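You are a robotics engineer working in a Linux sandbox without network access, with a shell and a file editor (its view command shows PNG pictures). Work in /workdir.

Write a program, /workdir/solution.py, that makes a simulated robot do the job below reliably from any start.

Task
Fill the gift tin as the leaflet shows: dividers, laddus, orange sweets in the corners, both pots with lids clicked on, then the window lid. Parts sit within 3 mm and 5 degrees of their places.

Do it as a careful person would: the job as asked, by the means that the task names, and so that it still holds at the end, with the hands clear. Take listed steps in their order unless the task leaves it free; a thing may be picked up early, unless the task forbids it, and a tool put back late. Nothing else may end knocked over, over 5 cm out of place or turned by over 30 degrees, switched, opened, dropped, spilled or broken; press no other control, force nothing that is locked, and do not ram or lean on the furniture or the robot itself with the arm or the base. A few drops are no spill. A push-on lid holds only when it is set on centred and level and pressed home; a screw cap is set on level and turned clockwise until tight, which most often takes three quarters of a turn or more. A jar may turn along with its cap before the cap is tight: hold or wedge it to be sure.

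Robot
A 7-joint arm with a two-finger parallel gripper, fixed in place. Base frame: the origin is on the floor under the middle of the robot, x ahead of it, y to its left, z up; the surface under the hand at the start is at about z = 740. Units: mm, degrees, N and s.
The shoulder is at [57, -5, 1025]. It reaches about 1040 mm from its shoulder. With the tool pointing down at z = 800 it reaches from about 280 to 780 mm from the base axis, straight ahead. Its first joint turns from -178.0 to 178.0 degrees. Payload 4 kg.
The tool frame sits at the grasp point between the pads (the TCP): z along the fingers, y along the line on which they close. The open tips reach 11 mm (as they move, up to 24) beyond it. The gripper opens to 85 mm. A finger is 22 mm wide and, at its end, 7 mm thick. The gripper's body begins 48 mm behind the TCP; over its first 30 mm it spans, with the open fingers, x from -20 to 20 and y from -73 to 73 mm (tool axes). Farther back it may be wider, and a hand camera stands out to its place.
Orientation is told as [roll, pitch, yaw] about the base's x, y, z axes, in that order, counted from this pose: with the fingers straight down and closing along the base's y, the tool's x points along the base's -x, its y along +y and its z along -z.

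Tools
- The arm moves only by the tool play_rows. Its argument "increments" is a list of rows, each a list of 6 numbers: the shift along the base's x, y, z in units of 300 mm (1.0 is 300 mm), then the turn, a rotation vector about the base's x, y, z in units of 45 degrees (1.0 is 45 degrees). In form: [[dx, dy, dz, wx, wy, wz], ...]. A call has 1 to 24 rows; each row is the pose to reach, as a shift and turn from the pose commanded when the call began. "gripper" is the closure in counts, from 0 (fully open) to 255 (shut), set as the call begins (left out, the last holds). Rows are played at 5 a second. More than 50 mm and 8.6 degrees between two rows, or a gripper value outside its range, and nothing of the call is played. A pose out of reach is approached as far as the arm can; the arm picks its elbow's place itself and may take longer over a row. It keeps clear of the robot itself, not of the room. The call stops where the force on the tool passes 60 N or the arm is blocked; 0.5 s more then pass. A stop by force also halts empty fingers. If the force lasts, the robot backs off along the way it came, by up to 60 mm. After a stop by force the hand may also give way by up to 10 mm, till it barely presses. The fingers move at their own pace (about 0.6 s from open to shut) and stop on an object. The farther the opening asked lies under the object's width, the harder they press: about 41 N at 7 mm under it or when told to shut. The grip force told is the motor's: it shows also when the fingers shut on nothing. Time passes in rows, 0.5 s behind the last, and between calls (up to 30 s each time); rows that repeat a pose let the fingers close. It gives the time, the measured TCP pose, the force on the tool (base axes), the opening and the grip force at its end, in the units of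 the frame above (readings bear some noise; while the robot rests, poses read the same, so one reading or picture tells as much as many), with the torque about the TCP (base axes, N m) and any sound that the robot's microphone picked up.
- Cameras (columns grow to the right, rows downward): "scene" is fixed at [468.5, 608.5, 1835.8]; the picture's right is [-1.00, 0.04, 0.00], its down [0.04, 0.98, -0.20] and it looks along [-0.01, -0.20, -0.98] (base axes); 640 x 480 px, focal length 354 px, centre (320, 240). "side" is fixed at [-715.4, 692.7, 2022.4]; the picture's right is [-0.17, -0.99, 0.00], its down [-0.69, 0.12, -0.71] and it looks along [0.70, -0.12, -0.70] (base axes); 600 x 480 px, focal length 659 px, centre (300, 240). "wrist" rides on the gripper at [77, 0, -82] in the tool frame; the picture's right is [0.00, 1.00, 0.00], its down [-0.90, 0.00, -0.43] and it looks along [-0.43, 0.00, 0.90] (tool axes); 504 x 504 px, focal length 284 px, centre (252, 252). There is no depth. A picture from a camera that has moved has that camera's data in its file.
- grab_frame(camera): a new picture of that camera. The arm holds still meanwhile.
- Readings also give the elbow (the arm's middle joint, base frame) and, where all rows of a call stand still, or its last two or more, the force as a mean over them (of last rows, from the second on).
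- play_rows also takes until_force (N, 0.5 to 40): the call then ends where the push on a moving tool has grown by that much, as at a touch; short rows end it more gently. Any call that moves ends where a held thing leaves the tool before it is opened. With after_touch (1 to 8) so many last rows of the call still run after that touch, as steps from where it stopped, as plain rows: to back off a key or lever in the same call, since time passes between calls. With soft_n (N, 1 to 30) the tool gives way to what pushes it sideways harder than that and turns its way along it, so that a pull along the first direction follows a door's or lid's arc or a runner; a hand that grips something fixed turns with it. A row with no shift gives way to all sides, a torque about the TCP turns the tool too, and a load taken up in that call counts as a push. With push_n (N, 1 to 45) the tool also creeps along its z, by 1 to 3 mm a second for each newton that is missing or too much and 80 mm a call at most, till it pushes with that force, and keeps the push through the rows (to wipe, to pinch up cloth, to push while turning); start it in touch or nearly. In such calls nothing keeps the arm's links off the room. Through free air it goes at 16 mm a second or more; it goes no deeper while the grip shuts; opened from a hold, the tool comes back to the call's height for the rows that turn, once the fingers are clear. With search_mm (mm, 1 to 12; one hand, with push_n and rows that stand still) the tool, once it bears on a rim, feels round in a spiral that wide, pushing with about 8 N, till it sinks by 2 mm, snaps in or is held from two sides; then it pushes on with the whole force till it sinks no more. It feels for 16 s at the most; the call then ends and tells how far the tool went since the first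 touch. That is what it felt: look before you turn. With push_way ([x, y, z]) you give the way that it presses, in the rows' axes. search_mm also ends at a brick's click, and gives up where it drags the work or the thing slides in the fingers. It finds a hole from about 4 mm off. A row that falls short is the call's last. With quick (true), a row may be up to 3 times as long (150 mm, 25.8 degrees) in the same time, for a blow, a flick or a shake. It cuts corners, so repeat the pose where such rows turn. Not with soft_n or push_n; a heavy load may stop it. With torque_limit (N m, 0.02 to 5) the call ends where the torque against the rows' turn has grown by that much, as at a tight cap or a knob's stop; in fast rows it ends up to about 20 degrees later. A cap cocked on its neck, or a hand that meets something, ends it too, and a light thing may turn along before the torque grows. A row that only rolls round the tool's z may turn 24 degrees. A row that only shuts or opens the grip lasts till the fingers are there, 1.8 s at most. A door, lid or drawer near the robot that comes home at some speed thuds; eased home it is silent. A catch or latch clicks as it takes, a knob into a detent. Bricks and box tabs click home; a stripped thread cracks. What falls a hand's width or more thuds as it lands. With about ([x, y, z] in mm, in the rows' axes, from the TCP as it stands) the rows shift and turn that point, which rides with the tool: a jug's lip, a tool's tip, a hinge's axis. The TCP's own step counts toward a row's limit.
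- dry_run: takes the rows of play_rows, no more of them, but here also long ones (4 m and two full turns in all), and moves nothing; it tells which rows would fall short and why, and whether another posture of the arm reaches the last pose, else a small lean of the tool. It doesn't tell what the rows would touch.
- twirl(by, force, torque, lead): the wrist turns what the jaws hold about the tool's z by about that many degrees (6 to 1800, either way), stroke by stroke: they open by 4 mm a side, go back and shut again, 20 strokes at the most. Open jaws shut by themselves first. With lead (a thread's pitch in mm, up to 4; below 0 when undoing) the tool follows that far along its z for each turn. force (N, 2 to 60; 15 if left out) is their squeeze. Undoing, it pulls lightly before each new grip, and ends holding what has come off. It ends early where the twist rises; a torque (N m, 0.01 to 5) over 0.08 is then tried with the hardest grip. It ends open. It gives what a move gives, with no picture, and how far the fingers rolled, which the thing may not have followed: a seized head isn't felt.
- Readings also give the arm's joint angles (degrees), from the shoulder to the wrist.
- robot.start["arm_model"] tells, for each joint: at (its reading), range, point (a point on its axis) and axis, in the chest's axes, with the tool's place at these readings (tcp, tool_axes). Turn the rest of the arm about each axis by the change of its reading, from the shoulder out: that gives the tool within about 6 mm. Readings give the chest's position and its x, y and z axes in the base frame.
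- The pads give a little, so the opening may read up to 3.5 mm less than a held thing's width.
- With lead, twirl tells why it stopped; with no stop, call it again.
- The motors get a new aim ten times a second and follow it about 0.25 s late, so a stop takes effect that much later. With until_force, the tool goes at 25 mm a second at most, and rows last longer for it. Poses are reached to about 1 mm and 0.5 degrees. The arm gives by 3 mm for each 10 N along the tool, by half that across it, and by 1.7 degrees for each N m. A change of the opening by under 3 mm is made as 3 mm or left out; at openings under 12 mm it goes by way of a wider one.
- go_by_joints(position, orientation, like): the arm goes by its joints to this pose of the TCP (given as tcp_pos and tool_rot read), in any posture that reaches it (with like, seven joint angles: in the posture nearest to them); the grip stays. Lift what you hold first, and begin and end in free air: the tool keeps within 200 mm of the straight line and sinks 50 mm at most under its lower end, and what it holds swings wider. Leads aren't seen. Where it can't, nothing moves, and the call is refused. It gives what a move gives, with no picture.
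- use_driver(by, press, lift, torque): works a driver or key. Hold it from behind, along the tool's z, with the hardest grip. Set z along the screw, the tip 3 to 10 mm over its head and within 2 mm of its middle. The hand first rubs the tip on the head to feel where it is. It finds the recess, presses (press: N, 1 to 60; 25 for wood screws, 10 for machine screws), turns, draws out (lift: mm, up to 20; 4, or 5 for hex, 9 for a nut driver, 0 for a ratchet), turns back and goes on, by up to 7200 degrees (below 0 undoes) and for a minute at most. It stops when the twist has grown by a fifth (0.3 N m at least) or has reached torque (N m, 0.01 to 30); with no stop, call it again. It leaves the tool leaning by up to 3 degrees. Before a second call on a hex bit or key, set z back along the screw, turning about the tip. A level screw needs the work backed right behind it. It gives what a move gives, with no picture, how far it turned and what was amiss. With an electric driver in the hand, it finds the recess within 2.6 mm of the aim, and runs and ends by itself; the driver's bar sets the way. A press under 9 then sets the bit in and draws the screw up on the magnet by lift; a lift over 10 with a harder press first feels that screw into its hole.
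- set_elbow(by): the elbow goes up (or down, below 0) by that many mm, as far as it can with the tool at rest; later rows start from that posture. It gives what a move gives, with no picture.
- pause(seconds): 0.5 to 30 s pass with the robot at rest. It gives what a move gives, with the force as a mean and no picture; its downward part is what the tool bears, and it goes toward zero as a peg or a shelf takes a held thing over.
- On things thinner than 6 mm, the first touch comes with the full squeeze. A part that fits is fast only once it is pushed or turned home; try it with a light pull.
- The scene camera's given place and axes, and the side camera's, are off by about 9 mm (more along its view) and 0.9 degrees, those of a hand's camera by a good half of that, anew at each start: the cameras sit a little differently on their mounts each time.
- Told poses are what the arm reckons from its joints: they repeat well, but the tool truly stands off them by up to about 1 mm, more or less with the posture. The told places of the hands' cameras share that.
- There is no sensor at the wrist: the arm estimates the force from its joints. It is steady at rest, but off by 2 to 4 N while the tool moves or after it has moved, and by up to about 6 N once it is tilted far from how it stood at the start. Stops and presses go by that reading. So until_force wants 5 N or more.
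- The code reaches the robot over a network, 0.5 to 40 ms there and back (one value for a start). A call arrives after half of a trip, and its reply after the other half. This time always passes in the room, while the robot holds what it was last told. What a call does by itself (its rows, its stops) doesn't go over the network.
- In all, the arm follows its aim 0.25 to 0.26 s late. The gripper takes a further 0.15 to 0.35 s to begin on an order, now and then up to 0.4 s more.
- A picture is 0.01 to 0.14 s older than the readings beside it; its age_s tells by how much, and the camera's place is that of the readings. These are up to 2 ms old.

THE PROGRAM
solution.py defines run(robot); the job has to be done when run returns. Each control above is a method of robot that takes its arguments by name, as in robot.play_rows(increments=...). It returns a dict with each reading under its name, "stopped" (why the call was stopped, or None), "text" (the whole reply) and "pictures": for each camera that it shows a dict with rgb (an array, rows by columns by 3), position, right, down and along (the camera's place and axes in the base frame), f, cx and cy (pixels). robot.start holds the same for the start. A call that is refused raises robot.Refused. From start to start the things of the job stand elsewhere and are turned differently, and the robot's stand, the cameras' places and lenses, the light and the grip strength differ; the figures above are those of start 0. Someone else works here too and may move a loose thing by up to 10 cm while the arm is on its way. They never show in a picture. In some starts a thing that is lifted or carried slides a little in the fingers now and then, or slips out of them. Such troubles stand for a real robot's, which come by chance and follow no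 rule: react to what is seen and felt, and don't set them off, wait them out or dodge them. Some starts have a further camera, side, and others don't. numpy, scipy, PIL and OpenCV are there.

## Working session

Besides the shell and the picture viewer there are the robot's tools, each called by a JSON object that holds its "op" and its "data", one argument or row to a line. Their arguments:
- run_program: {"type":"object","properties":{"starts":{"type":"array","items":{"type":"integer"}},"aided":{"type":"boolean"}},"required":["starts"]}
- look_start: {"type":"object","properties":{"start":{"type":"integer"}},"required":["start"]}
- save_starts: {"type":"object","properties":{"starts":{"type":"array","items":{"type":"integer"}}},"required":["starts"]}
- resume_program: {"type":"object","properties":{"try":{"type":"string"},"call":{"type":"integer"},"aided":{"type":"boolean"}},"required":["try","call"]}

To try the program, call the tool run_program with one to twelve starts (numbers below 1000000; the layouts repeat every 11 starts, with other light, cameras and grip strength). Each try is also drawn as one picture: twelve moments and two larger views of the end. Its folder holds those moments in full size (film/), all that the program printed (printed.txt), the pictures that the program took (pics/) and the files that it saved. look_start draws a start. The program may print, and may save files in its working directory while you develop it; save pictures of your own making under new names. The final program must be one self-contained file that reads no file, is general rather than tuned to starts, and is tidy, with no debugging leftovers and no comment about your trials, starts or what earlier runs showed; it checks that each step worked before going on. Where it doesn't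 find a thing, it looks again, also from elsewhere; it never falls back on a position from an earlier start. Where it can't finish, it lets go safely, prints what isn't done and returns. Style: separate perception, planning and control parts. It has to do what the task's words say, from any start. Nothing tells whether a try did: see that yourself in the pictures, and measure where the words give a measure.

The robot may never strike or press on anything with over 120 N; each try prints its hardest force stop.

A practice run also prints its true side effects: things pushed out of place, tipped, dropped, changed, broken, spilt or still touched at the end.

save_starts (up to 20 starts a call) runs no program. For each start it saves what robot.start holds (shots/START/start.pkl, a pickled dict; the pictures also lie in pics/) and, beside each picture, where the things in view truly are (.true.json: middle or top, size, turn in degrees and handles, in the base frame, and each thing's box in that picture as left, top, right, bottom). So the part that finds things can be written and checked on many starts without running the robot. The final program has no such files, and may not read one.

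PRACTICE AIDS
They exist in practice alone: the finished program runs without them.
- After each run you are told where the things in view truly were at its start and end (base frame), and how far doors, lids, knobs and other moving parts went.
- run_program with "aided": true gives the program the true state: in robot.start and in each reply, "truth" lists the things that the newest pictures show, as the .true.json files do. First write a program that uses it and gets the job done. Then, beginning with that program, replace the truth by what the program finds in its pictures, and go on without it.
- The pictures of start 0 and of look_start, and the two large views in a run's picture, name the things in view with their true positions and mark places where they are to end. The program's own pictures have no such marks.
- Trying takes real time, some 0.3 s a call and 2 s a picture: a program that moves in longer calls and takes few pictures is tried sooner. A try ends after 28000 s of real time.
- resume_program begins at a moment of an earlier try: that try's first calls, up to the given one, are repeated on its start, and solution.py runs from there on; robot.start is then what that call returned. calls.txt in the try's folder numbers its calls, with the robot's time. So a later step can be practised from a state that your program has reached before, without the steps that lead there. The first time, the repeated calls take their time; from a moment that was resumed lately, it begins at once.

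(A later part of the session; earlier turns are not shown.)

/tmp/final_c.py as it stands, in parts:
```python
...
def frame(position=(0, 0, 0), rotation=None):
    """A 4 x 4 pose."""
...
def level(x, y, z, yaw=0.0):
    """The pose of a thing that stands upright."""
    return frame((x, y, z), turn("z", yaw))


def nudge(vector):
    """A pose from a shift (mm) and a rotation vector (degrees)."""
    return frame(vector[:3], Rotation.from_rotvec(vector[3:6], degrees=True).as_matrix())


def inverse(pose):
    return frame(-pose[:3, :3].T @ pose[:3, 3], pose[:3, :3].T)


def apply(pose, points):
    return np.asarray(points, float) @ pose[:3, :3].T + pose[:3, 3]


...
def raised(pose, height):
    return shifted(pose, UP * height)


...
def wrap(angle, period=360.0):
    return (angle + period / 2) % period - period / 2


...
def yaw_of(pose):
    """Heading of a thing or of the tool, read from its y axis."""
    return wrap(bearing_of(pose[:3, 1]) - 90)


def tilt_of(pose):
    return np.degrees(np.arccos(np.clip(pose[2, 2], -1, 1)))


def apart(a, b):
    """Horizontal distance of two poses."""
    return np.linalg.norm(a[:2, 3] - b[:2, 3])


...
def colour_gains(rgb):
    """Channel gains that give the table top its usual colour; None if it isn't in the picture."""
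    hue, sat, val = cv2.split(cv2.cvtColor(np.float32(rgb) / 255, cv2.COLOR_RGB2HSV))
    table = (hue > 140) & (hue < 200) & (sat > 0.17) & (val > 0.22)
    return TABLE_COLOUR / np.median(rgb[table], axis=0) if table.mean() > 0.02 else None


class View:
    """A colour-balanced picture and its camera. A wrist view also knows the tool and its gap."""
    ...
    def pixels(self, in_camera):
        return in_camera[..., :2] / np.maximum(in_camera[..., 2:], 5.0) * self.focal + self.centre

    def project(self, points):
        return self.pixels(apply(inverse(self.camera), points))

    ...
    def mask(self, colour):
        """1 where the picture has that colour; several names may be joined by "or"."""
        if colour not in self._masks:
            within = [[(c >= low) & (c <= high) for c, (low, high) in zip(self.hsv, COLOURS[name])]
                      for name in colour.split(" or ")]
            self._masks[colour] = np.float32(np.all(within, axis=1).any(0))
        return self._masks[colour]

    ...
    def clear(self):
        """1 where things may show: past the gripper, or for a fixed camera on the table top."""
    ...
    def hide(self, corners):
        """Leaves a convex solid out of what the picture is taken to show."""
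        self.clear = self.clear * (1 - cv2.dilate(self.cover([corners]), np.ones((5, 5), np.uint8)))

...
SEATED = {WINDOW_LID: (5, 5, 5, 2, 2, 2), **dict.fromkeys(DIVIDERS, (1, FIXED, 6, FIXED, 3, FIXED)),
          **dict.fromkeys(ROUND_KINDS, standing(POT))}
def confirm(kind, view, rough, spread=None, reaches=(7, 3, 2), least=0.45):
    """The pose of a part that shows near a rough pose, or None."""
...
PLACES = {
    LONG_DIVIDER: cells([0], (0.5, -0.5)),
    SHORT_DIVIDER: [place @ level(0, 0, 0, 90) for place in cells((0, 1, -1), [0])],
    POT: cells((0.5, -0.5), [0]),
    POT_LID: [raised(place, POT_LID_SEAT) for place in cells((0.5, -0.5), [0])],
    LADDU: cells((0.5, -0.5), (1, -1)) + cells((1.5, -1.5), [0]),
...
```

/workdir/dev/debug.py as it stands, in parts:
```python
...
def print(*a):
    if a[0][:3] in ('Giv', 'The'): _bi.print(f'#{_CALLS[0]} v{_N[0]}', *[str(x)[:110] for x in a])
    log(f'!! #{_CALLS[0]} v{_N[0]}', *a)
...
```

View /workdir/runs/048_start87/film.png

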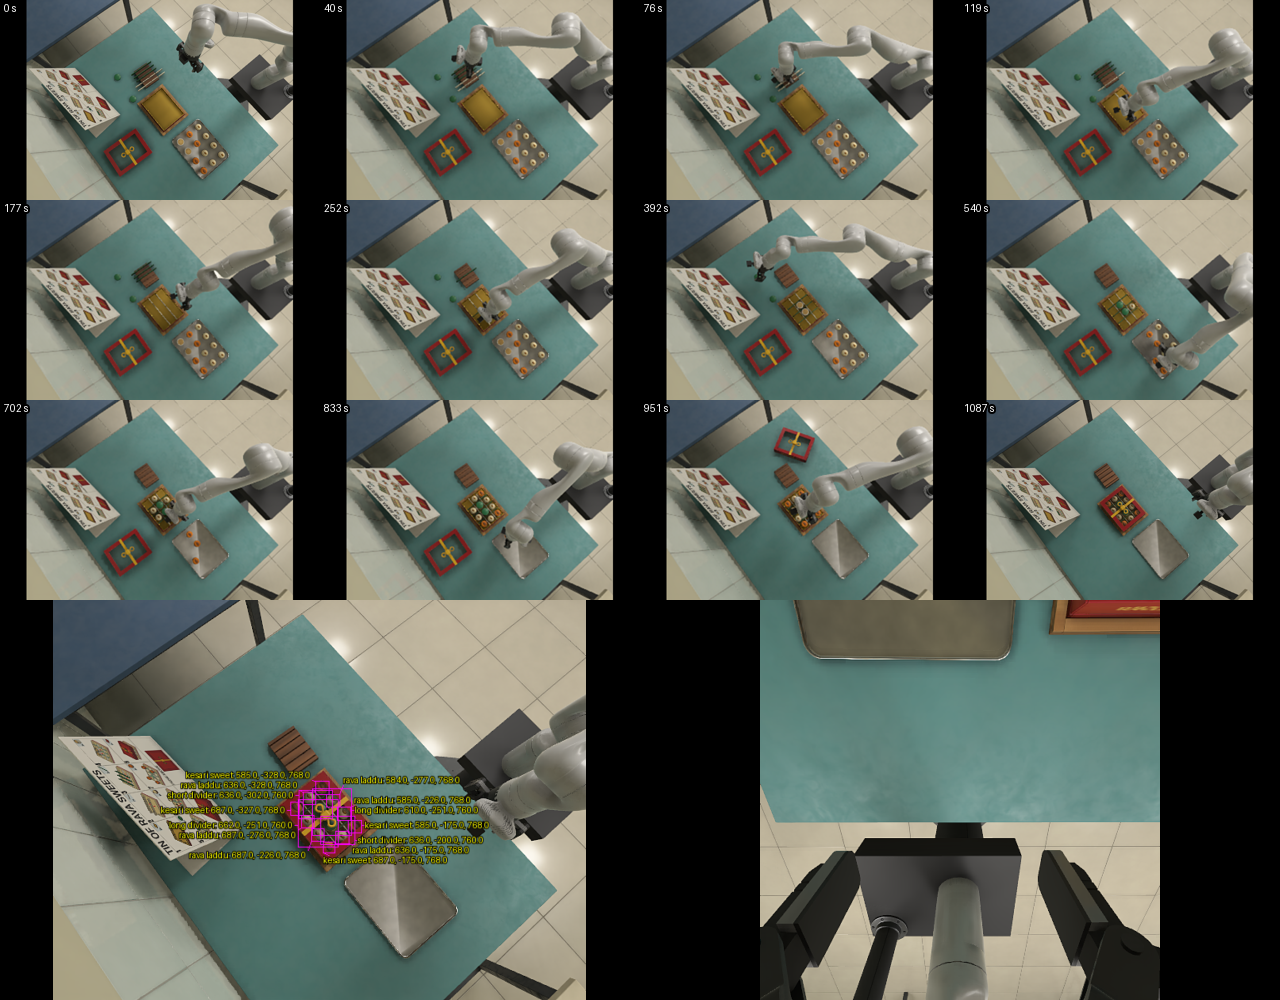

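```bash
cd /workdir && cat runs/048_start83/pics/559_wrist.json; echo; grep -n -E '^(POT|POT_LID|WINDOW|LID|TIN|PITCH|CELL|LADDU|ORANGE|SWEET)[A-Z_]* *=' solution.py; grep -n 'def is_near' -A12 solution.py; grep -n 'def inspect' -A45 solution.py; ls runs/048_start83/pics | grep png | tail -14
```

```text
{"position": [625.1, -105.5, 995.8], "right": [-0.1753, -0.9845, 0.0004], "down": [-0.9719, 0.1731, 0.1599], "along": [-0.1575, 0.0278, -0.9872], "f": 283.8, "cx": 252.0, "cy": 252.0, "age_s": 0.039}
120:WINDOW_BARS = [box_corners(xs, ys, (LID_HEIGHT - 2, LID_HEIGHT)) for side in np.array([[1], [-1]]) for xs, ys in (
452:TIN_INNER_RIM = rectangle(TIN_INSIDE, RIM_HEIGHT, BRIGHTER, 24, inward=True)
453:TIN_OUTER_RIM = rectangle(TIN_OUTSIDE, RIM_HEIGHT, YELLOWER, 24)
495:LADDU_BODY = lathe([(18.3 * np.cos(a), 18.4 + 18.3 * np.sin(a)) for a in np.radians(range(-40, 61, 10))])
496:ORANGE_BODY = lathe([(17.95, 12.6), (17.95, 28.1), (13, 33)])
497:POT_LID_BODY = lathe([(20.8, 0), (20.8, 8.56)])
513:TIN = Kind("tin", "gold", tin_outline, FRAME_HALF, RIM_HEIGHT, 20)
516:WINDOW_LID = Kind("window lid", "red", window_lid_outline, LID_HALF, KNOB_TOP, LID_HEIGHT)
519:POT = Kind("pot", "powder", pot_outline, (20, 20), 32, 30, True)
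520:POT_LID = Kind("pot lid", "green", partial(silhouette, POT_LID_BODY, GREENER), (20.8, 20.8), 8.6, 6, True)
521:LADDU = Kind("laddu", "cream", partial(silhouette, LADDU_BODY, CREAMIER), (19, 19), 38, 20, True)
522:ORANGE = Kind("orange sweet", "orange", partial(silhouette, ORANGE_BODY, REDDER), (19, 19), 37, 24, True)
1217:def is_near(thing, place):
1218-    """Whether a thing stands so near its place that it only has to be shifted."""
1219-    return np.linalg.norm(thing[:3, 3] - place[:3, 3]) < 9 and abs(wrap(yaw_of(thing) - yaw_of(place))) < 5
1220-
1221-
1222-@dataclass
1223-class Grip:
1224-    """A way to take a part."""
1225-
1226-    cost: float
1227-    tool: np.ndarray
1228-    thing: np.ndarray   # the part's pose once the fingers have shut on it
1229-    handling: Handling
2264:    def inspect(self):
2265-        """Looks over what sits in the tin, before it is closed or after a part has been fished out of it."""
2266-        bench = self.bench
2267-        view = bench.look(bench.tin, 200, least_lean=16)
2268-        bench.measure_tin(view)
2269-        tin, placed = divided_tin(view, bench.tin, DIVIDER_PLACES), [p for p in bench.parts if p.place is not None]
2270-        for part in placed:
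2271-            if part.kind in DIVIDERS and not is_slotted(part.kind, view, tin @ PLACES[part.kind][part.place]):
2272-                bench.forget(part)
2273-                raise Mishap(f"a {part.kind.name} has left its slots")
2274-        for part in placed:
2275-            if part.kind in (POT_LID,) + SWEETS:
2276-                place = self.place_pose(part.kind, part.place)
2277-                pose = confirm(part.kind, view, place)
2278-                if pose is None or apart(pose, place) > TOLERANCES[1]:
2279-                    self.settle(part, part.place)
2280-
2281-    def look_through(self, lid):
2282-        """Checks through the window that closing the tin hasn't shaken the sweets out of their places."""
2283-        view = self.bench.look(self.bench.tin, 240, least_lean=16)
2284-        for bar in WINDOW_BARS:
2285-            view.hide(apply(lid.pose, bar))
2286-        tin = divided_tin(view, self.bench.tin, DIVIDER_PLACES)
2287-        seen = [(confirm(kind, view, tin @ place), tin @ place) for kind in SWEETS for place in PLACES[kind]]
2288-        if self.reopenings < 3 and any(pose is not None and apart(pose, place) > 3 for pose, place in seen):
2289-            lid.place, self.reopenings = None, self.reopenings + 1
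2290-            raise Mishap("the sweets have shifted under it")
2291-
2292-    def recover(self):
2293-        """Frees the hand: what it still holds goes back to where it was taken from."""
2294-        arm, bench, part = self.arm, self.bench, self.part
2295-        if part is None:
2296-            return
2297-        try:
2298-            if self.held is not None and self.holds():
2299-                bench.travel(raised(self.goal_for(part.pose), 45))
2300-                if part.kind in DIVIDERS and not part.tumbled:
2301-                    self.seat(part.pose)
2302-                else:
2303-                    arm.feel(self.goal_for(part.pose), 6, 2.5)
2304-        except Mishap as mishap:
2305-            print(f"Putting it back: {mishap}.")
2306-        if self.held is not None:
2307-            part.pose = level(*(arm.pose @ self.held)[:2, 3], bench.table)
2308-        bench.forget(part)
2309-        arm.grip(max(arm.asked_gap, self.grip.handling.release))
475_wrist.png
482_wrist.png
486_wrist.png
494_wrist.png
501_wrist.png
504_wrist.png
512_wrist.png
519_wrist.png
528_wrist.png
531_wrist.png
534_wrist.png
543_wrist.png
556_wrist.png
559_wrist.png
```

```bash
cd /workdir && sed -n 1,140p solution.py
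```

```text
"""Fills the gift tin as its leaflet shows, with a 7-joint arm, a parallel gripper and cameras.

Lengths are in mm, angles in degrees and forces in N; poses are 4 x 4 matrices in the base frame.
"""

import itertools
import re
from contextlib import suppress
from dataclasses import dataclass, replace
from functools import cache, cached_property, partial

import cv2
import numpy as np
from scipy.optimize import least_squares
from scipy.spatial.transform import Rotation

# ----------------------------------------------------------------------------------------------
# Geometry
# ----------------------------------------------------------------------------------------------

X_AXIS, Y_AXIS, UP = np.eye(3)
TOOL_DOWN = np.diag([-1.0, 1.0, -1.0])


def turn(axis, degrees):
    return Rotation.from_euler(axis, degrees, degrees=True).as_matrix()


def frame(position=(0, 0, 0), rotation=None):
    """A 4 x 4 pose."""
    pose = np.eye(4)
    pose[:3, 3] = position
    if rotation is not None:
        pose[:3, :3] = rotation
    return pose


def level(x, y, z, yaw=0.0):
    """The pose of a thing that stands upright."""
    return frame((x, y, z), turn("z", yaw))


def nudge(vector):
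    """A pose from a shift (mm) and a rotation vector (degrees)."""
    return frame(vector[:3], Rotation.from_rotvec(vector[3:6], degrees=True).as_matrix())


def inverse(pose):
    return frame(-pose[:3, :3].T @ pose[:3, 3], pose[:3, :3].T)


def apply(pose, points):
    return np.asarray(points, float) @ pose[:3, :3].T + pose[:3, 3]


def shifted(pose, by):
    return frame(pose[:3, 3] + by, pose[:3, :3])


def raised(pose, height):
    return shifted(pose, UP * height)


def offset(start, goal):
    """Shift and rotation vector, in base axes, that lead from one pose to another."""
    spin = Rotation.from_matrix(goal[:3, :3] @ start[:3, :3].T).as_rotvec(degrees=True)
    return np.r_[goal[:3, 3] - start[:3, 3], spin]


def moved(pose, way):
    """The pose after a shift and a turn, both in base axes."""
    return frame(pose[:3, 3] + way[:3], nudge(way)[:3, :3] @ pose[:3, :3])


def wrap(angle, period=360.0):
    return (angle + period / 2) % period - period / 2


def bearing_of(vector):
    return np.degrees(np.arctan2(vector[1], vector[0]))


def yaw_of(pose):
    """Heading of a thing or of the tool, read from its y axis."""
    return wrap(bearing_of(pose[:3, 1]) - 90)


def tilt_of(pose):
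    return np.degrees(np.arccos(np.clip(pose[2, 2], -1, 1)))


def apart(a, b):
    """Horizontal distance of two poses."""
    return np.linalg.norm(a[:2, 3] - b[:2, 3])


def unit(vectors):
    vectors = np.asarray(vectors, float)
    return vectors / np.maximum(np.linalg.norm(vectors, axis=-1, keepdims=True), 1e-9)


def box_corners(xs, ys, zs):
    return np.array(list(itertools.product(xs, ys, zs)), float)


# ----------------------------------------------------------------------------------------------
# Sizes of the gripper and of the parts
# ----------------------------------------------------------------------------------------------

OPEN_GAP = 85.2
CAMERA_MOUNT = frame((76.9, 0, -81.5), turn("y", -25.5) @ turn("z", 90))

# A thing's frame stands in the middle of its foot, x along its length. Pairs are half sizes.
TABLE_HEIGHT = 740.0
TIN_INSIDE, TIN_OUTSIDE, RIM_HEIGHT, TIN_FLOOR, CELL_PITCH = (102.0, 76.55), (104.95, 79.5), 32.8, 9.6, 51.0
FRAME_HALF, FRAME_HEIGHT = (124.64, 99.15), 12.2
RACK_HALF, RACK_HEIGHT, RACK_FLOOR, RACK_SLOTS = (50.2, 65.9), 18.8, 12.0, (-54, -27, 0, 27, 54)
LID_HALF, LID_HEIGHT, WINDOW_HALF, RIBBON_HALF = (109.57, 83.98), 36.6, (88.39, 62.74), 7.17
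BOW_HALF, BOW_TOP, KNOB_TOP = (45.0, 9.0), 43.5, 55.0
WINDOW_BARS = [box_corners(xs, ys, (LID_HEIGHT - 2, LID_HEIGHT)) for side in np.array([[1], [-1]]) for xs, ys in (
    (side * (WINDOW_HALF[0], LID_HALF[0]), (-LID_HALF[1], LID_HALF[1])),
    ((-LID_HALF[0], LID_HALF[0]), side * (WINDOW_HALF[1], LID_HALF[1])),
    (side * (0, RIBBON_HALF), (-LID_HALF[1], LID_HALF[1])))]
LEAFLET_HALF, LEAFLET_DEPTH, LEAFLET_HEIGHT = 210.0, 150.0, 257.0
LEAFLET_FACE = np.array([(side * LEAFLET_HALF, up * LEAFLET_DEPTH, up * LEAFLET_HEIGHT)
                         for side in (-1, 1) for up in (0, 1)])
DIVIDER_THICKNESS, DIVIDER_HEIGHT, TRAY_FLOOR = 3.0, 20.0, 4.0


def lies_in(tin, pose):
    return bool(np.all(np.abs((inverse(tin) @ pose)[:2, 3]) < TIN_OUTSIDE))


def tip_reach(gap):
    """How far the finger tips stand beyond the TCP at this opening."""
    return float(np.interp(gap, (8.4, 25.1, 45.2, 65.4, OPEN_GAP), (24.2, 23.8, 21.7, 17.7, 11.2)))


def gripper_solids(gap):
    """Convex pieces, in the tool frame, that together enclose the fingers and the palm."""
```

```bash
cd /workdir && ls dev; grep -n -E '^class View' -A40 solution.py; grep -n -E '^def (confirm|divided_tin|refine|fit|measure)[a-z_]*' -A22 solution.py | head -150; grep -n 'def look(' -A40 solution.py
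```

```text
base.py
build.sh
cal.py
cases.py
centplan.py
centstat.py
debug.py
dims.py
divstat.py
drop.py
ex1.py
ex2.py
go.py
go.txt
go2.py
grips.py
joint.pk
joint.py
judge.py
lg.sh
lib.py
lidshift.py
margin.py
measure039.py
measure048.py
mont.py
offcentre.py
ov.py
pics.py
resume.py
s1.py
s2.py
s3.py
s4.py
s4skip.txt
s5.py
sub.py
sum.sh
sv.py
t1.py
t2.py
t3.py
t4.py
t5.py
t6.py
t7.py
watch.py
zoom.py
183:class View:
184-    """A colour-balanced picture and its camera. A wrist view also knows the tool and its gap."""
185-
186-    def __init__(self, picture, camera, gains, tool=None, gap=None):
187-        self.rgb = np.float32(picture["rgb"] * gains)
188-        self.focal = picture["f"]
189-        self.centre = np.array([picture["cx"], picture["cy"]]) - 0.5
190-        self.size = np.array(self.rgb.shape[1::-1])
191-        self.camera, self.tool, self.gap = camera, tool, gap
192-        self._masks = {}
193-
194-    def pixels(self, in_camera):
195-        return in_camera[..., :2] / np.maximum(in_camera[..., 2:], 5.0) * self.focal + self.centre
196-
197-    def project(self, points):
198-        return self.pixels(apply(inverse(self.camera), points))
199-
200-    def on_plane(self, pixels, height):
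201-        """Where the rays through these pixels meet a level plane."""
202-        flat = (np.asarray(pixels, float) - self.centre) / self.focal
203-        rays = np.c_[flat, np.ones(len(flat))] @ self.camera[:3, :3].T
204-        run = (height - self.camera[2, 3]) / np.minimum(rays[:, 2], -0.02)
205-        return self.camera[:3, 3] + rays * run[:, None]
206-
207-    @staticmethod
208-    def sample(image, pixels):
209-        """Interpolated values at a two-dimensional array of pixels."""
210-        return cv2.remap(image, np.float32(pixels), None, cv2.INTER_LINEAR)
211-
212-    @cached_property
213-    def hsv(self):
214-        smooth = cv2.GaussianBlur(self.rgb, (0, 0), 0.7)
215-        hue, sat, val = cv2.split(cv2.cvtColor(smooth / 255, cv2.COLOR_RGB2HSV))
216-        return np.where(hue > 300, hue - 360, hue), sat, val
217-
218-    def mask(self, colour):
219-        """1 where the picture has that colour; several names may be joined by "or"."""
220-        if colour not in self._masks:
221-            within = [[(c >= low) & (c <= high) for c, (low, high) in zip(self.hsv, COLOURS[name])]
222-                      for name in colour.split(" or ")]
223-            self._masks[colour] = np.float32(np.all(within, axis=1).any(0))
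320:def fit_edges(sightings, x, spread, reaches=(6, 3, 2), least_step=7.0):
321-    """Moves the models onto the pictures' edges; spread is how far each parameter may stray."""
322-    x = origin = np.array(x, float)
323-    hits = visible = 0
324-    for reach in reaches:
325-        matches, visible = [], 0
326-        for sighting in sightings:
327-            edges, at, normals = sighting.edges(x)
328-            if len(edges):
329-                found, step = sighting.view.trace(at, normals, edges[:, 9:], reach, sighting.inside)
330-                good = step > least_step
331-                matches.append((sighting, edges[good, :3], found[good], normals[good]))
332-                visible += len(edges)
333-
334-        def misses(x):
335-            gaps = [((s.view.pixels(apply(s.in_camera(x), points)) - found) * normals).sum(1)
336-                    for s, points, found, normals in matches]
337-            return np.concatenate(gaps + [np.zeros(0)])
338-
339-        def cost(x):
340-            scale = 0.2 * reach
341-            gaps = misses(x)
342-            tamed = np.sign(gaps) * scale * np.sqrt(np.log1p((gaps / scale) ** 2))
--
603:def refine(outline, views, rough, spread, reaches=(6, 3, 2), search=None, inside=None):
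604-    """The pose near a rough one that the pictures show, and the fit that backs it."""
605-    sightings = sightings_of(outline, views, rough, inside)
606-    x = np.zeros(6) if search is None else search_edges(sightings[-1], np.zeros(6), search)
607-    fit = fit_edges(sightings, x, np.array(spread, float), reaches)
608-    return rough @ nudge(fit.x), fit
609-
610-
611-def gripper_sighting(view):
612-    return Sighting(view, gripper_outline, lambda x: inverse(CAMERA_MOUNT @ nudge(x[:6])))
613-
614-
615-def mount_from_gripper(view):
616-    """How the hand camera sits off its mount, from a picture of the open gripper."""
617-    sighting = gripper_sighting(view)
618-    x = search_edges(sighting, np.zeros(6), [span(16, 2), span(16, 2), span(18, 3), [0], [0], [0]])
619-    return fit_edges([sighting], x, np.array([20, 20, 20, 0.5, 0.5, 0.5]))
620-
621-
622-def mount_and_tin(views, mount_error, tin):
623-    """The camera's error and the tin's pose, fitted together to pictures from several sides."""
624-    def tin_at(x):
625-        return tin @ level(*x[6:])
--
642:def divided_tin(view, tin, dividers):
643-    """The tin's pose from the dividers in it, which are given as kinds and places."""
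644-    def in_camera(place, x):
645-        return inverse(view.camera) @ tin @ nudge(x) @ place
646-
647-    sightings = [Sighting(view, kind.outline, partial(in_camera, place), view.clear) for kind, place in dividers]
648-    return tin @ nudge(fit_edges(sightings, np.zeros(6), np.array([2, 2, FIXED, FIXED, FIXED, 0.5]), (5, 3, 2)).x)
649-
650-
651-def colour_share(view, colour, points):
652-    """The share of these points, of those in plain sight, that has this colour."""
653-    pixels = view.project(points)
654-    pixels = pixels[view.shows(pixels, view.clear)]
655-    return float(view.sample(view.mask(colour), pixels[None]).mean()) if len(pixels) else 0.0
656-
657-
658-SWATCHES = {
659-    LONG_DIVIDER: np.linspace((-90, 0, DIVIDER_HEIGHT), (90, 0, DIVIDER_HEIGHT), 40),
660-    SHORT_DIVIDER: np.linspace((-70, 0, DIVIDER_HEIGHT), (70, 0, DIVIDER_HEIGHT), 40),
661-    POT: circle(9, 30), POT_LID: circle(14, 8.6), LADDU: circle(15, 29), ORANGE: circle(15, 30),
662-    WINDOW_LID: rectangle((99, 73), LID_HEIGHT, 0 * UP)[:, :3],
663-}
664-
--
676:def confirm(kind, view, rough, spread=None, reaches=(7, 3, 2), least=0.45):
677-    """The pose of a part that shows near a rough pose, or None."""
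678-    found, best = None, 0.8
679-    for inside in (None, kind.colour) if kind in SWEETS else (None,):
680-        pose, fit = refine(kind.outline, [view], rough, spread or standing(kind), reaches, inside=inside)
681-        coloured = colour_share(view, kind.colour, apply(pose, SWATCHES[kind]))
682-        if fit.hits >= 18 and fit.share > least and coloured > 0.15 and fit.share + coloured > best:
683-            found, best = pose, fit.share + coloured
684-    return found
685-
686-
687-def is_slotted(kind, view, place):
688-    """Whether the top of a divider shows just where it runs when the divider is down in its slots."""
689-    return confirm(kind, view, place, (FIXED, 0.7) + (FIXED,) * 4, (3, 2), 0.3) is not None
690-
691-
692-def along_sight(view, kind, pose, foot):
693-    """The pose, moved along the line of sight till its foot is at that height."""
694-    middle = view.project(raised(pose, kind.shows_at)[None, :3, 3])
695-    return level(*view.on_plane(middle, foot + kind.shows_at)[0, :2], foot, yaw_of(pose))
696-
697-
698-def find_round(kind, view, middle, reach, table, tin):
--
924:def fit_skin(kind, views, signs, fields, rough, chance, count=1200, keep=60):
925-    """A pose near a rough one in which a part of this kind covers its colours and edges well."""
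926-    axes, best = turn("z", bearing_of(rough[:3, 0])), np.zeros((1, 6))
927-    for narrowing in np.minimum(0.76 ** np.arange(-1, 15), 1):
928-        parent, one, other = best[chance.integers(len(best), size=(3, count))]
929-        guesses = parent + chance.random((count, 1)) * (one - other)
930-        guesses = np.vstack([best, guesses + chance.normal(size=(count, 6)) * STRAY_SPREADS[kind] * narrowing])
931-        rotations = axes @ turn("xyz", guesses[:, 3:])
932-        middles = middle_of(kind, rough) + guesses[:, :3] @ axes.T
933-        scores, blur = 0, partial(cv2.GaussianBlur, ksize=(0, 0), sigmaX=0.7 + 3 * narrowing)
934-        growth = np.ones((1 + 2 * int(4.5 * narrowing),) * 2, np.uint8)
935-        for view, own, field in zip(views, signs, fields):
936-            lenient = {colour: blur(cv2.dilate(sign, growth)) for colour, sign in own.items()}
937-            scores = (scores + cover_scores(kind, view, lenient, rotations, middles)
938-                      + outline_scores(kind, view, blur(field), rotations, middles))
939-        order = np.argsort(-scores)
940-        best = guesses[order[:keep]]
941-    return frame(middles[order[0]], rotations[order[0]]) @ frame(-middle_of(kind, np.eye(4)))
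942-
943-
944-def turned_over(kind, pose):
945-    return pose @ frame(UP * kind.height, turn("x", 180))
946-
--
968:def measure_stray(kind, views, rough, known, table):
969-    """The pose of a part near a rough one, exactly level if it stands upright; None if it doesn't show."""
970-    signs = [colour_signs(view, kind, known) for view in views]
971-    fields = [edge_field(view, own) for view, own in zip(views, signs)]
972-    cover_of = partial(score_of, cover_scores, kind, views)
973-    outline_of = partial(score_of, outline_scores, kind, views, fields)
974-    pose = max((fit_skin(kind, views, signs, fields, rough, np.random.default_rng(seed)) for seed in range(2)),
975-               key=lambda guess: cover_of(signs, guess) + outline_of(guess))
976-    cover, in_sight = cover_of(signs, pose), cover_of([dict.fromkeys(signs[0], view.clear) for view in views], pose)
977-    if cover <= 0.2 * in_sight or outline_of(pose) < 0.62:
978-        return None
979-    if kind in DIVIDERS + (POT_LID,) and pose[2, 2] < 0:
980-        pose = turned_over(kind, pose)
981-    upright = level(*middle_of(kind, pose) - middle_of(kind, np.eye(4)), bearing_of(pose[:3, 0]))
982-    upright, fit = refine(kind.outline, views, upright, standing(kind, 3), (7, 3, 2))
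983-    as_good = kind.is_round and upright[2, 3] < table + 12 and cover_of(signs, upright) > 0.87 * cover
984-    if fit.share > 0.55 and (tilt_of(pose) < 16 or as_good):
985-        floors = table + np.array([0, TRAY_FLOOR, TIN_FLOOR])
986-        foot = next(iter(floors[np.abs(floors - upright[2, 3]) < 2]), upright[2, 3])
987-        pose = level(*upright[:2, 3], foot if kind.is_round else upright[2, 3], yaw_of(upright))
988-    if kind is POT_LID:
989-        return lid_way_up(views, pose, rough)
990-    return divider_way_up(kind, views, pose) if kind in DIVIDERS and tilt_of(pose) > 45 else pose
1677:    def look(self, target, distance, twist=0.0, least_lean=10):
1678-        """A picture from the hand camera, with the fingers open, of what stands at a pose."""
1679-        middle = raised(target, 20)[:3, 3]
1680-        tool = view_pose(self.reach, self.eyes.mount, middle, distance, self.reach.polar(middle)[1] + twist,
1681-                         lambda pose: self.clears_leaflet(pose, 35), least_lean)
1682-        if tool is None:
1683-            raise Mishap("no view point is within reach")
1684-        self.travel(self.lifted(tool), OPEN_GAP)
1685-        return self.without_leaflet(self.eyes.wrist())
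1686-
1687-    def without_leaflet(self, view):
1688-        """The view less the leaflet, on which the parts are printed."""
1689-        if LEAFLET in self.fixtures:
1690-            view.hide(apply(self.fixtures[LEAFLET], LEAFLET_FACE))
1691-        return view
1692-
1693-    def parking(self, bearing, twist=0.0):
1694-        return frame(self.reach.point(330, bearing, self.table + 300), hand_rotation(bearing + twist))
1695-
1696-    def park(self, bearing=0.0):
1697-        """Draws the hand in, out of the fixed cameras' way."""
1698-        self.travel(self.parking(bearing), OPEN_GAP)
1699-
1700-    def unwind(self):
1701-        """Draws the empty hand in, and straightens the arm by way of a pose in which the wrist is stretched out."""
1702-        arm, bearing = self.arm, self.reach.polar(self.arm.aim[:3, 3])[1]
1703-        with suppress(Mishap):
1704-            self.rise()
1705-            arm.move([self.parking(bearing, self.reach.twist(arm.aim))])
1706-        if arm.pose[2, 3] > self.table + 180:
1707-            arm.swing(frame(self.reach.point(600, bearing, self.table + 400), hand_rotation(bearing, 70)), 0)
1708-            arm.swing(self.parking(bearing), 70)
1709-
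1710-    # Finding
1711-
1712-    def overviews(self):
1713-        """Pictures from the fixed cameras, with the hand parked here and there."""
1714-        for bearing in (0, -40, 35):
1715-            self.park(bearing)
1716-            for name in self.eyes.fixed_cameras:
1717-                yield self.without_leaflet(self.eyes.fixed(name))
```

```bash
cd /workdir && grep -n 'class Eyes' -A48 solution.py; grep -n -E '^PLACES' -A14 solution.py; grep -n 'def standing' -A8 solution.py; sed -n 224,262p solution.py
```

```text
746:class Eyes:
747-    """The cameras, with their colour balance and the hand camera's true place."""
748-
749-    def __init__(self, robot, arm):
750-        self.robot, self.arm = robot, arm
751-        self.mount_error = np.zeros(6)
752-        self.gains = {}
753-        self.fixed_cameras = [name for name in ("scene", "side") if name in robot.start["pictures"]]
754-
755-    def _grab(self, name):
756-        picture = self.robot.grab_frame(camera=name)["pictures"][name]
757-        gains = colour_gains(picture["rgb"])
758-        self.gains[name] = self.gains.get(name, np.ones(3)) if gains is None else gains
759-        return picture
760-
761-    def fixed(self, name="scene"):
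762-        picture = self._grab(name)
763-        axes = np.c_[picture["right"], picture["down"], picture["along"]]
764-        return View(picture, frame(picture["position"], axes), self.gains[name])
765-
766-    def wrist(self):
767-        self.arm.rest()
768-        picture = self._grab("wrist")
769-        return View(picture, self.arm.pose @ self.mount, self.gains["wrist"], self.arm.pose, self.arm.gap)
770-
771-    @property
772-    def mount(self):
773-        return CAMERA_MOUNT @ nudge(self.mount_error)
774-
775-
776-# ----------------------------------------------------------------------------------------------
777-# Perception: parts that have fallen and may lie any way round. Their coloured surfaces are laid
778-# over several pictures, in many poses, and the pose that covers its colours best is kept.
779-# ----------------------------------------------------------------------------------------------
780-
781-@dataclass
782-class Skin:
783-    """Patches of one colour on a part: their middles, and their normals scaled by their areas."""
784-
785-    colour: str
786-    points: np.ndarray
787-    normals: np.ndarray
788-    reward: float = 1.0  # less for a colour that other things have too
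789-
790-
791-def round_skin(colour, profile, reward=1.0, step=4.0):
792-    """A surface of revolution; its list of (radius, height) runs from the bottom up."""
793-    points, normals = [], []
794-    for start, end in itertools.pairwise(np.array(profile, float)):
1164:PLACES = {
1165-    LONG_DIVIDER: cells([0], (0.5, -0.5)),
1166-    SHORT_DIVIDER: [place @ level(0, 0, 0, 90) for place in cells((0, 1, -1), [0])],
1167-    POT: cells((0.5, -0.5), [0]),
1168-    POT_LID: [raised(place, POT_LID_SEAT) for place in cells((0.5, -0.5), [0])],
1169-    LADDU: cells((0.5, -0.5), (1, -1)) + cells((1.5, -1.5), [0]),
1170-    ORANGE: cells((1.5, -1.5), (1, -1)),
1171-    WINDOW_LID: [level(0, 0, WINDOW_LID_SEAT)],
1172-}
1173-DIVIDER_PLACES = [(kind, place) for kind in DIVIDERS for place in PLACES[kind]]
1174-
1175-
1176-@dataclass(frozen=True)
1177-class Handling:
1178-    """How a kind of part is held."""
666:def standing(kind, rise=FIXED):
667-    """The spread of an upright part whose height may be off by rise."""
668-    return 5 + rise, 5 + rise, rise, FIXED, FIXED, FIXED if kind.is_round else 2
669-
670-
671-# How a part may be off in its place: a divider's ends are guided, but it may not be quite down.
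672-SEATED = {WINDOW_LID: (5, 5, 5, 2, 2, 2), **dict.fromkeys(DIVIDERS, (1, FIXED, 6, FIXED, 3, FIXED)),
673-          **dict.fromkeys(ROUND_KINDS, standing(POT))}
674-
--
1238:def standing_grips(kind, thing):
1239-    """Grips from above. The window lid may be taken askew: its knob then turns into line with the pads."""
1240-    sides = range(0, 360, 90 if kind is WINDOW_LID else 15 if kind.is_round else 180)
1241-    turned = {skew: thing @ level(0, 0, 0, skew) for skew in (range(-24, 25, 4) if kind is WINDOW_LID else [0])}
1242-    return [Grip(0.4 * lean + abs(skew), pose @ grip_pose(kind, np.eye(4), side, lean), pose, HANDLING[kind])
1243-            for lean in range(0, 64, 3) for side in sides for skew, pose in turned.items()]
1244-
1245-
1246-def with_room(reach, grip, around, most_twist=HEADING_RANGE):
--
1992:    def standing_grip(self, part, number):
1993-        """The grip for an upright part: higher for a divider that is hemmed in, lower for a sweet that may slip."""
1994-        grip = self.plan(part, number, standing_grips(part.kind, part.pose))
1995-        if grip is None:
1996-            part.tumbled = True
1997-            raise Mishap("it can't be taken as it stands")
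1998-        if part.kind in DIVIDERS and self.setbacks == 2:
1999-            return replace(grip, rise=grip.handling.higher)
2000-        if part.kind in SWEETS and grip.rise == 0 and (self.setbacks or lean_of(grip.tool) > 16):
        return self._masks[colour]

    def cover(self, solids):
        """1 where any of these convex solids, given by their corners, lies in the picture."""
        covered = np.zeros(self.rgb.shape[:2], np.uint8)
        for corners in solids:
            pixels = np.clip(self.project(corners), -5000, 5000)
            cv2.fillConvexPoly(covered, cv2.convexHull(np.int32(np.round(pixels))), 1)
        return covered

    @cached_property
    def clear(self):
        """1 where things may show: past the gripper, or for a fixed camera on the table top."""
        if self.tool is not None:
            covered = self.cover([apply(self.tool, corners) for corners in gripper_solids(self.gap)])
            return np.float32(1 - cv2.dilate(covered, np.ones((5, 5), np.uint8)))
        table = cv2.morphologyEx(np.uint8(self.mask("table")), cv2.MORPH_OPEN, np.ones((5, 5), np.uint8))
        patches = cv2.findContours(table, cv2.RETR_EXTERNAL, cv2.CHAIN_APPROX_SIMPLE)[0]
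        top = np.zeros(table.shape, np.float32)
        if patches:
            cv2.fillConvexPoly(top, cv2.convexHull(max(patches, key=cv2.contourArea)), 1)
        return top

    def hide(self, corners):
        """Leaves a convex solid out of what the picture is taken to show."""
        self.clear = self.clear * (1 - cv2.dilate(self.cover([corners]), np.ones((5, 5), np.uint8)))

    def lay(self, pose, edges):
        """Pixels and outward normals of the edges of a thing with this pose in the camera."""
        at = self.pixels(apply(pose, edges[:, :3]))
        along = unit(self.pixels(apply(pose, edges[:, :3] + 0.1 * edges[:, 3:6])) - at)
        outward = self.pixels(apply(pose, edges[:, :3] + 0.1 * edges[:, 6:9])) - at
        normals = np.c_[along[:, 1], -along[:, 0]]
        return at, normals * np.where((normals * outward).sum(1) < 0, -1, 1)[:, None]

    def shows(self, pixels, clear, margin=3):
        inside = np.all((pixels > margin) & (pixels < self.size - 1 - margin), axis=-1)
        column, row = np.moveaxis(np.clip(np.round(pixels), 0, self.size - 1).astype(int), -1, 0)
        return inside if clear is None else inside & (clear[row, column] > 0.5)
```

```bash
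cd /workdir && cat > dev/lids048.py <<'E'
# Pot lids and window lid in the last wrist pictures of run 048, against the true sweets (camera fitted to them).
import sys, glob, json, io, contextlib, numpy as np
sys.path.insert(0,'.'); sys.path.insert(0,'dev')
from PIL import Image
from scipy.optimize import least_squares
import solution as S
with contextlib.redirect_stdout(io.StringIO()):
    from measure048 import D
def load(f):
    j=json.load(open(f[:-4]+'.json')); j['rgb']=np.array(Image.open(f).convert('RGB'))
    g=S.colour_gains(j['rgb']); g=np.ones(3) if g is None else g
    v=S.View(j,S.frame(j['position'],np.c_[j['right'],j['down'],j['along']]),g)
    v.clear=np.ones((504,504),np.float32); v.clear[330:]=0
    return v
def register(v,tin,sweets,closed):
    for it in range(4):
        v.clear=np.ones((504,504),np.float32)
        if closed:
            for bar in S.WINDOW_BARS: v.hide(S.apply(tin@S.PLACES[S.WINDOW_LID][0],bar))
        pts,px=[],[]
        for kind,p in sweets:
            q=S.confirm(kind,v,p,reaches=(12,7,3,2) if it==0 else (7,3,2))
            if q is not None:
                pts.append(S.raised(p,kind.shows_at)[:3,3]); px.append(v.project(S.raised(q,kind.shows_at)[None,:3,3])[0])
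        if len(pts)<6: return None
        pts,px,c0=np.array(pts),np.array(px),v.camera
        r=least_squares(lambda x:np.r_[(v.pixels(S.apply(S.inverse(c0@S.nudge(x)),pts))-px).ravel(),x[3:5]*2],np.zeros(6),loss='soft_l1')
        v.camera=c0@S.nudge(r.x)
    return len(pts),np.sqrt(np.mean(r.fun[:-2]**2))
for s,(yaw,t) in D.items():
    P=np.array([p.split(',') for p in t.split()],float)
    tin=S.level(*P[:5].mean(0),740,yaw)
    z=740+S.PLACES[S.LADDU][0][2,3]
    sweets=[(S.LADDU if i<11 else S.ORANGE,S.level(*P[i],z)) for i in range(5,15)]
    fs=sorted(glob.glob(f'runs/048_start{s}/pics/*_wrist.png'),key=lambda f:int(f.split('/')[-1].split('_')[0]))
    v=load(fs[-1]); reg=register(v,tin,sweets,True); out=f'{s} reg {reg and (reg[0],round(reg[1],2))}'
    v.clear=np.ones((504,504),np.float32)
    place=tin@S.PLACES[S.WINDOW_LID][0]
    q=S.confirm(S.WINDOW_LID,v,place,S.SEATED[S.WINDOW_LID])
    out+=' window lid '+('none' if q is None else 'xy %.1f z %+.1f yaw %.1f tilt %.1f'%(S.apart(q,place),q[2,3]-place[2,3],S.wrap(S.yaw_of(q)-S.yaw_of(place)),S.tilt_of(q)))
    for f in fs[-2:-14:-1]:
        v=load(f)
        c=v.project(S.raised(tin,20)[None,:3,3])[0]
        if np.abs(c-252).max()>130 or v.mask('red').mean()>0.04: continue
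        if register(v,tin,sweets,False) is None: continue
        lids=[(S.confirm(S.POT_LID,v,tin@p),tin@p) for p in S.PLACES[S.POT_LID]]
        if all(a is not None for a,b in lids):
            out+=' | pot lids '+' '.join('%.1f'%S.apart(a,b) for a,b in lids)+' '+f.split('/')[-1]; break
    print(out)
E
python dev/lids048.py; rm -rf __pycache__; cmp solution.py /tmp/final_c.py && echo unchanged
```

```text
83 reg (8, np.float64(0.33)) window lid xy 0.8 z -1.8 yaw -0.1 tilt 0.8 | pot lids 1.1 0.6 531_wrist.png
84 reg (8, np.float64(0.39)) window lid xy 0.1 z -1.3 yaw 0.1 tilt 0.8 | pot lids 1.4 0.6 566_wrist.png
85 reg (7, np.float64(0.48)) window lid xy 1.2 z -2.1 yaw -0.1 tilt 0.2 | pot lids 1.2 0.5 576_wrist.png
86 reg (8, np.float64(0.44)) window lid xy 0.6 z -1.5 yaw 0.0 tilt 0.7 | pot lids 1.5 0.2 684_wrist.png
87 reg (7, np.float64(0.26)) window lid xy 0.8 z -0.6 yaw 0.3 tilt 0.4 | pot lids 1.3 0.7 636_wrist.png
88 reg (7, np.float64(0.35)) window lid xy 0.2 z -0.7 yaw -0.2 tilt 0.7 | pot lids 1.0 0.8 512_wrist.png
89 reg None window lid xy 3.0 z -5.1 yaw -0.2 tilt 0.6 | pot lids 1.9 0.5 522_wrist.png
90 reg (7, np.float64(0.44)) window lid xy 0.8 z -1.8 yaw 0.2 tilt 0.7 | pot lids 0.8 0.8 556_wrist.png
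91 reg (6, np.float64(0.38)) window lid xy 0.3 z -0.7 yaw -0.0 tilt 0.2 | pot lids 0.6 1.1 608_wrist.png
92 reg (7, np.float64(0.22)) window lid xy 0.3 z -0.9 yaw -0.5 tilt 0.7 | pot lids 1.7 0.8 507_wrist.png
93 reg (8, np.float64(0.39)) window lid xy 0.3 z -0.7 yaw -0.0 tilt 0.7 | pot lids 0.6 1.4 497_wrist.png
unchanged
```

```bash
cd /workdir && cat > /tmp/l89.py <<'E'
src=open('dev/lids048.py').read().split("for s,(yaw,t) in D.items():")[0]
exec(src)
yaw,t=D[89]; P=np.array([p.split(',') for p in t.split()],float); tin=S.level(*P[:5].mean(0),740,yaw)
z=740+S.PLACES[S.LADDU][0][2,3]; sweets=[(S.LADDU if i<11 else S.ORANGE,S.level(*P[i],z)) for i in range(5,15)]
v=load('runs/048_start89/pics/522_wrist.png'); c0=v.camera; print('open',register(v,tin,sweets,False)); fix=S.inverse(c0)@v.camera; print('camera off by',fix[:3,3].round(1))
place=tin@S.PLACES[S.WINDOW_LID][0]
for again in (False,True):
    v=load('runs/048_start89/pics/550_wrist.png'); v.camera=v.camera@fix
    if again: print('closed',register(v,tin,sweets,True))
    v.clear=np.ones((504,504),np.float32); q=S.confirm(S.WINDOW_LID,v,place,S.SEATED[S.WINDOW_LID])
    print('xy %.1f z %+.1f yaw %.1f tilt %.1f'%(S.apart(q,place),q[2,3]-place[2,3],S.wrap(S.yaw_of(q)-S.yaw_of(place)),S.tilt_of(q)))
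E
python /tmp/l89.py; rm -rf __pycache__; cmp solution.py runs/048_start89/solution.py && echo "solution.py is the one tried"
```

```text
open (6, np.float64(0.44157666814266455))
camera off by [ 2.3 -0.3 -3.6]
xy 1.5 z -1.6 yaw -0.1 tilt 0.3
closed (6, np.float64(0.4311629709576777))
xy 1.0 z -0.8 yaw -0.1 tilt 0.2
solution.py is the one tried
```

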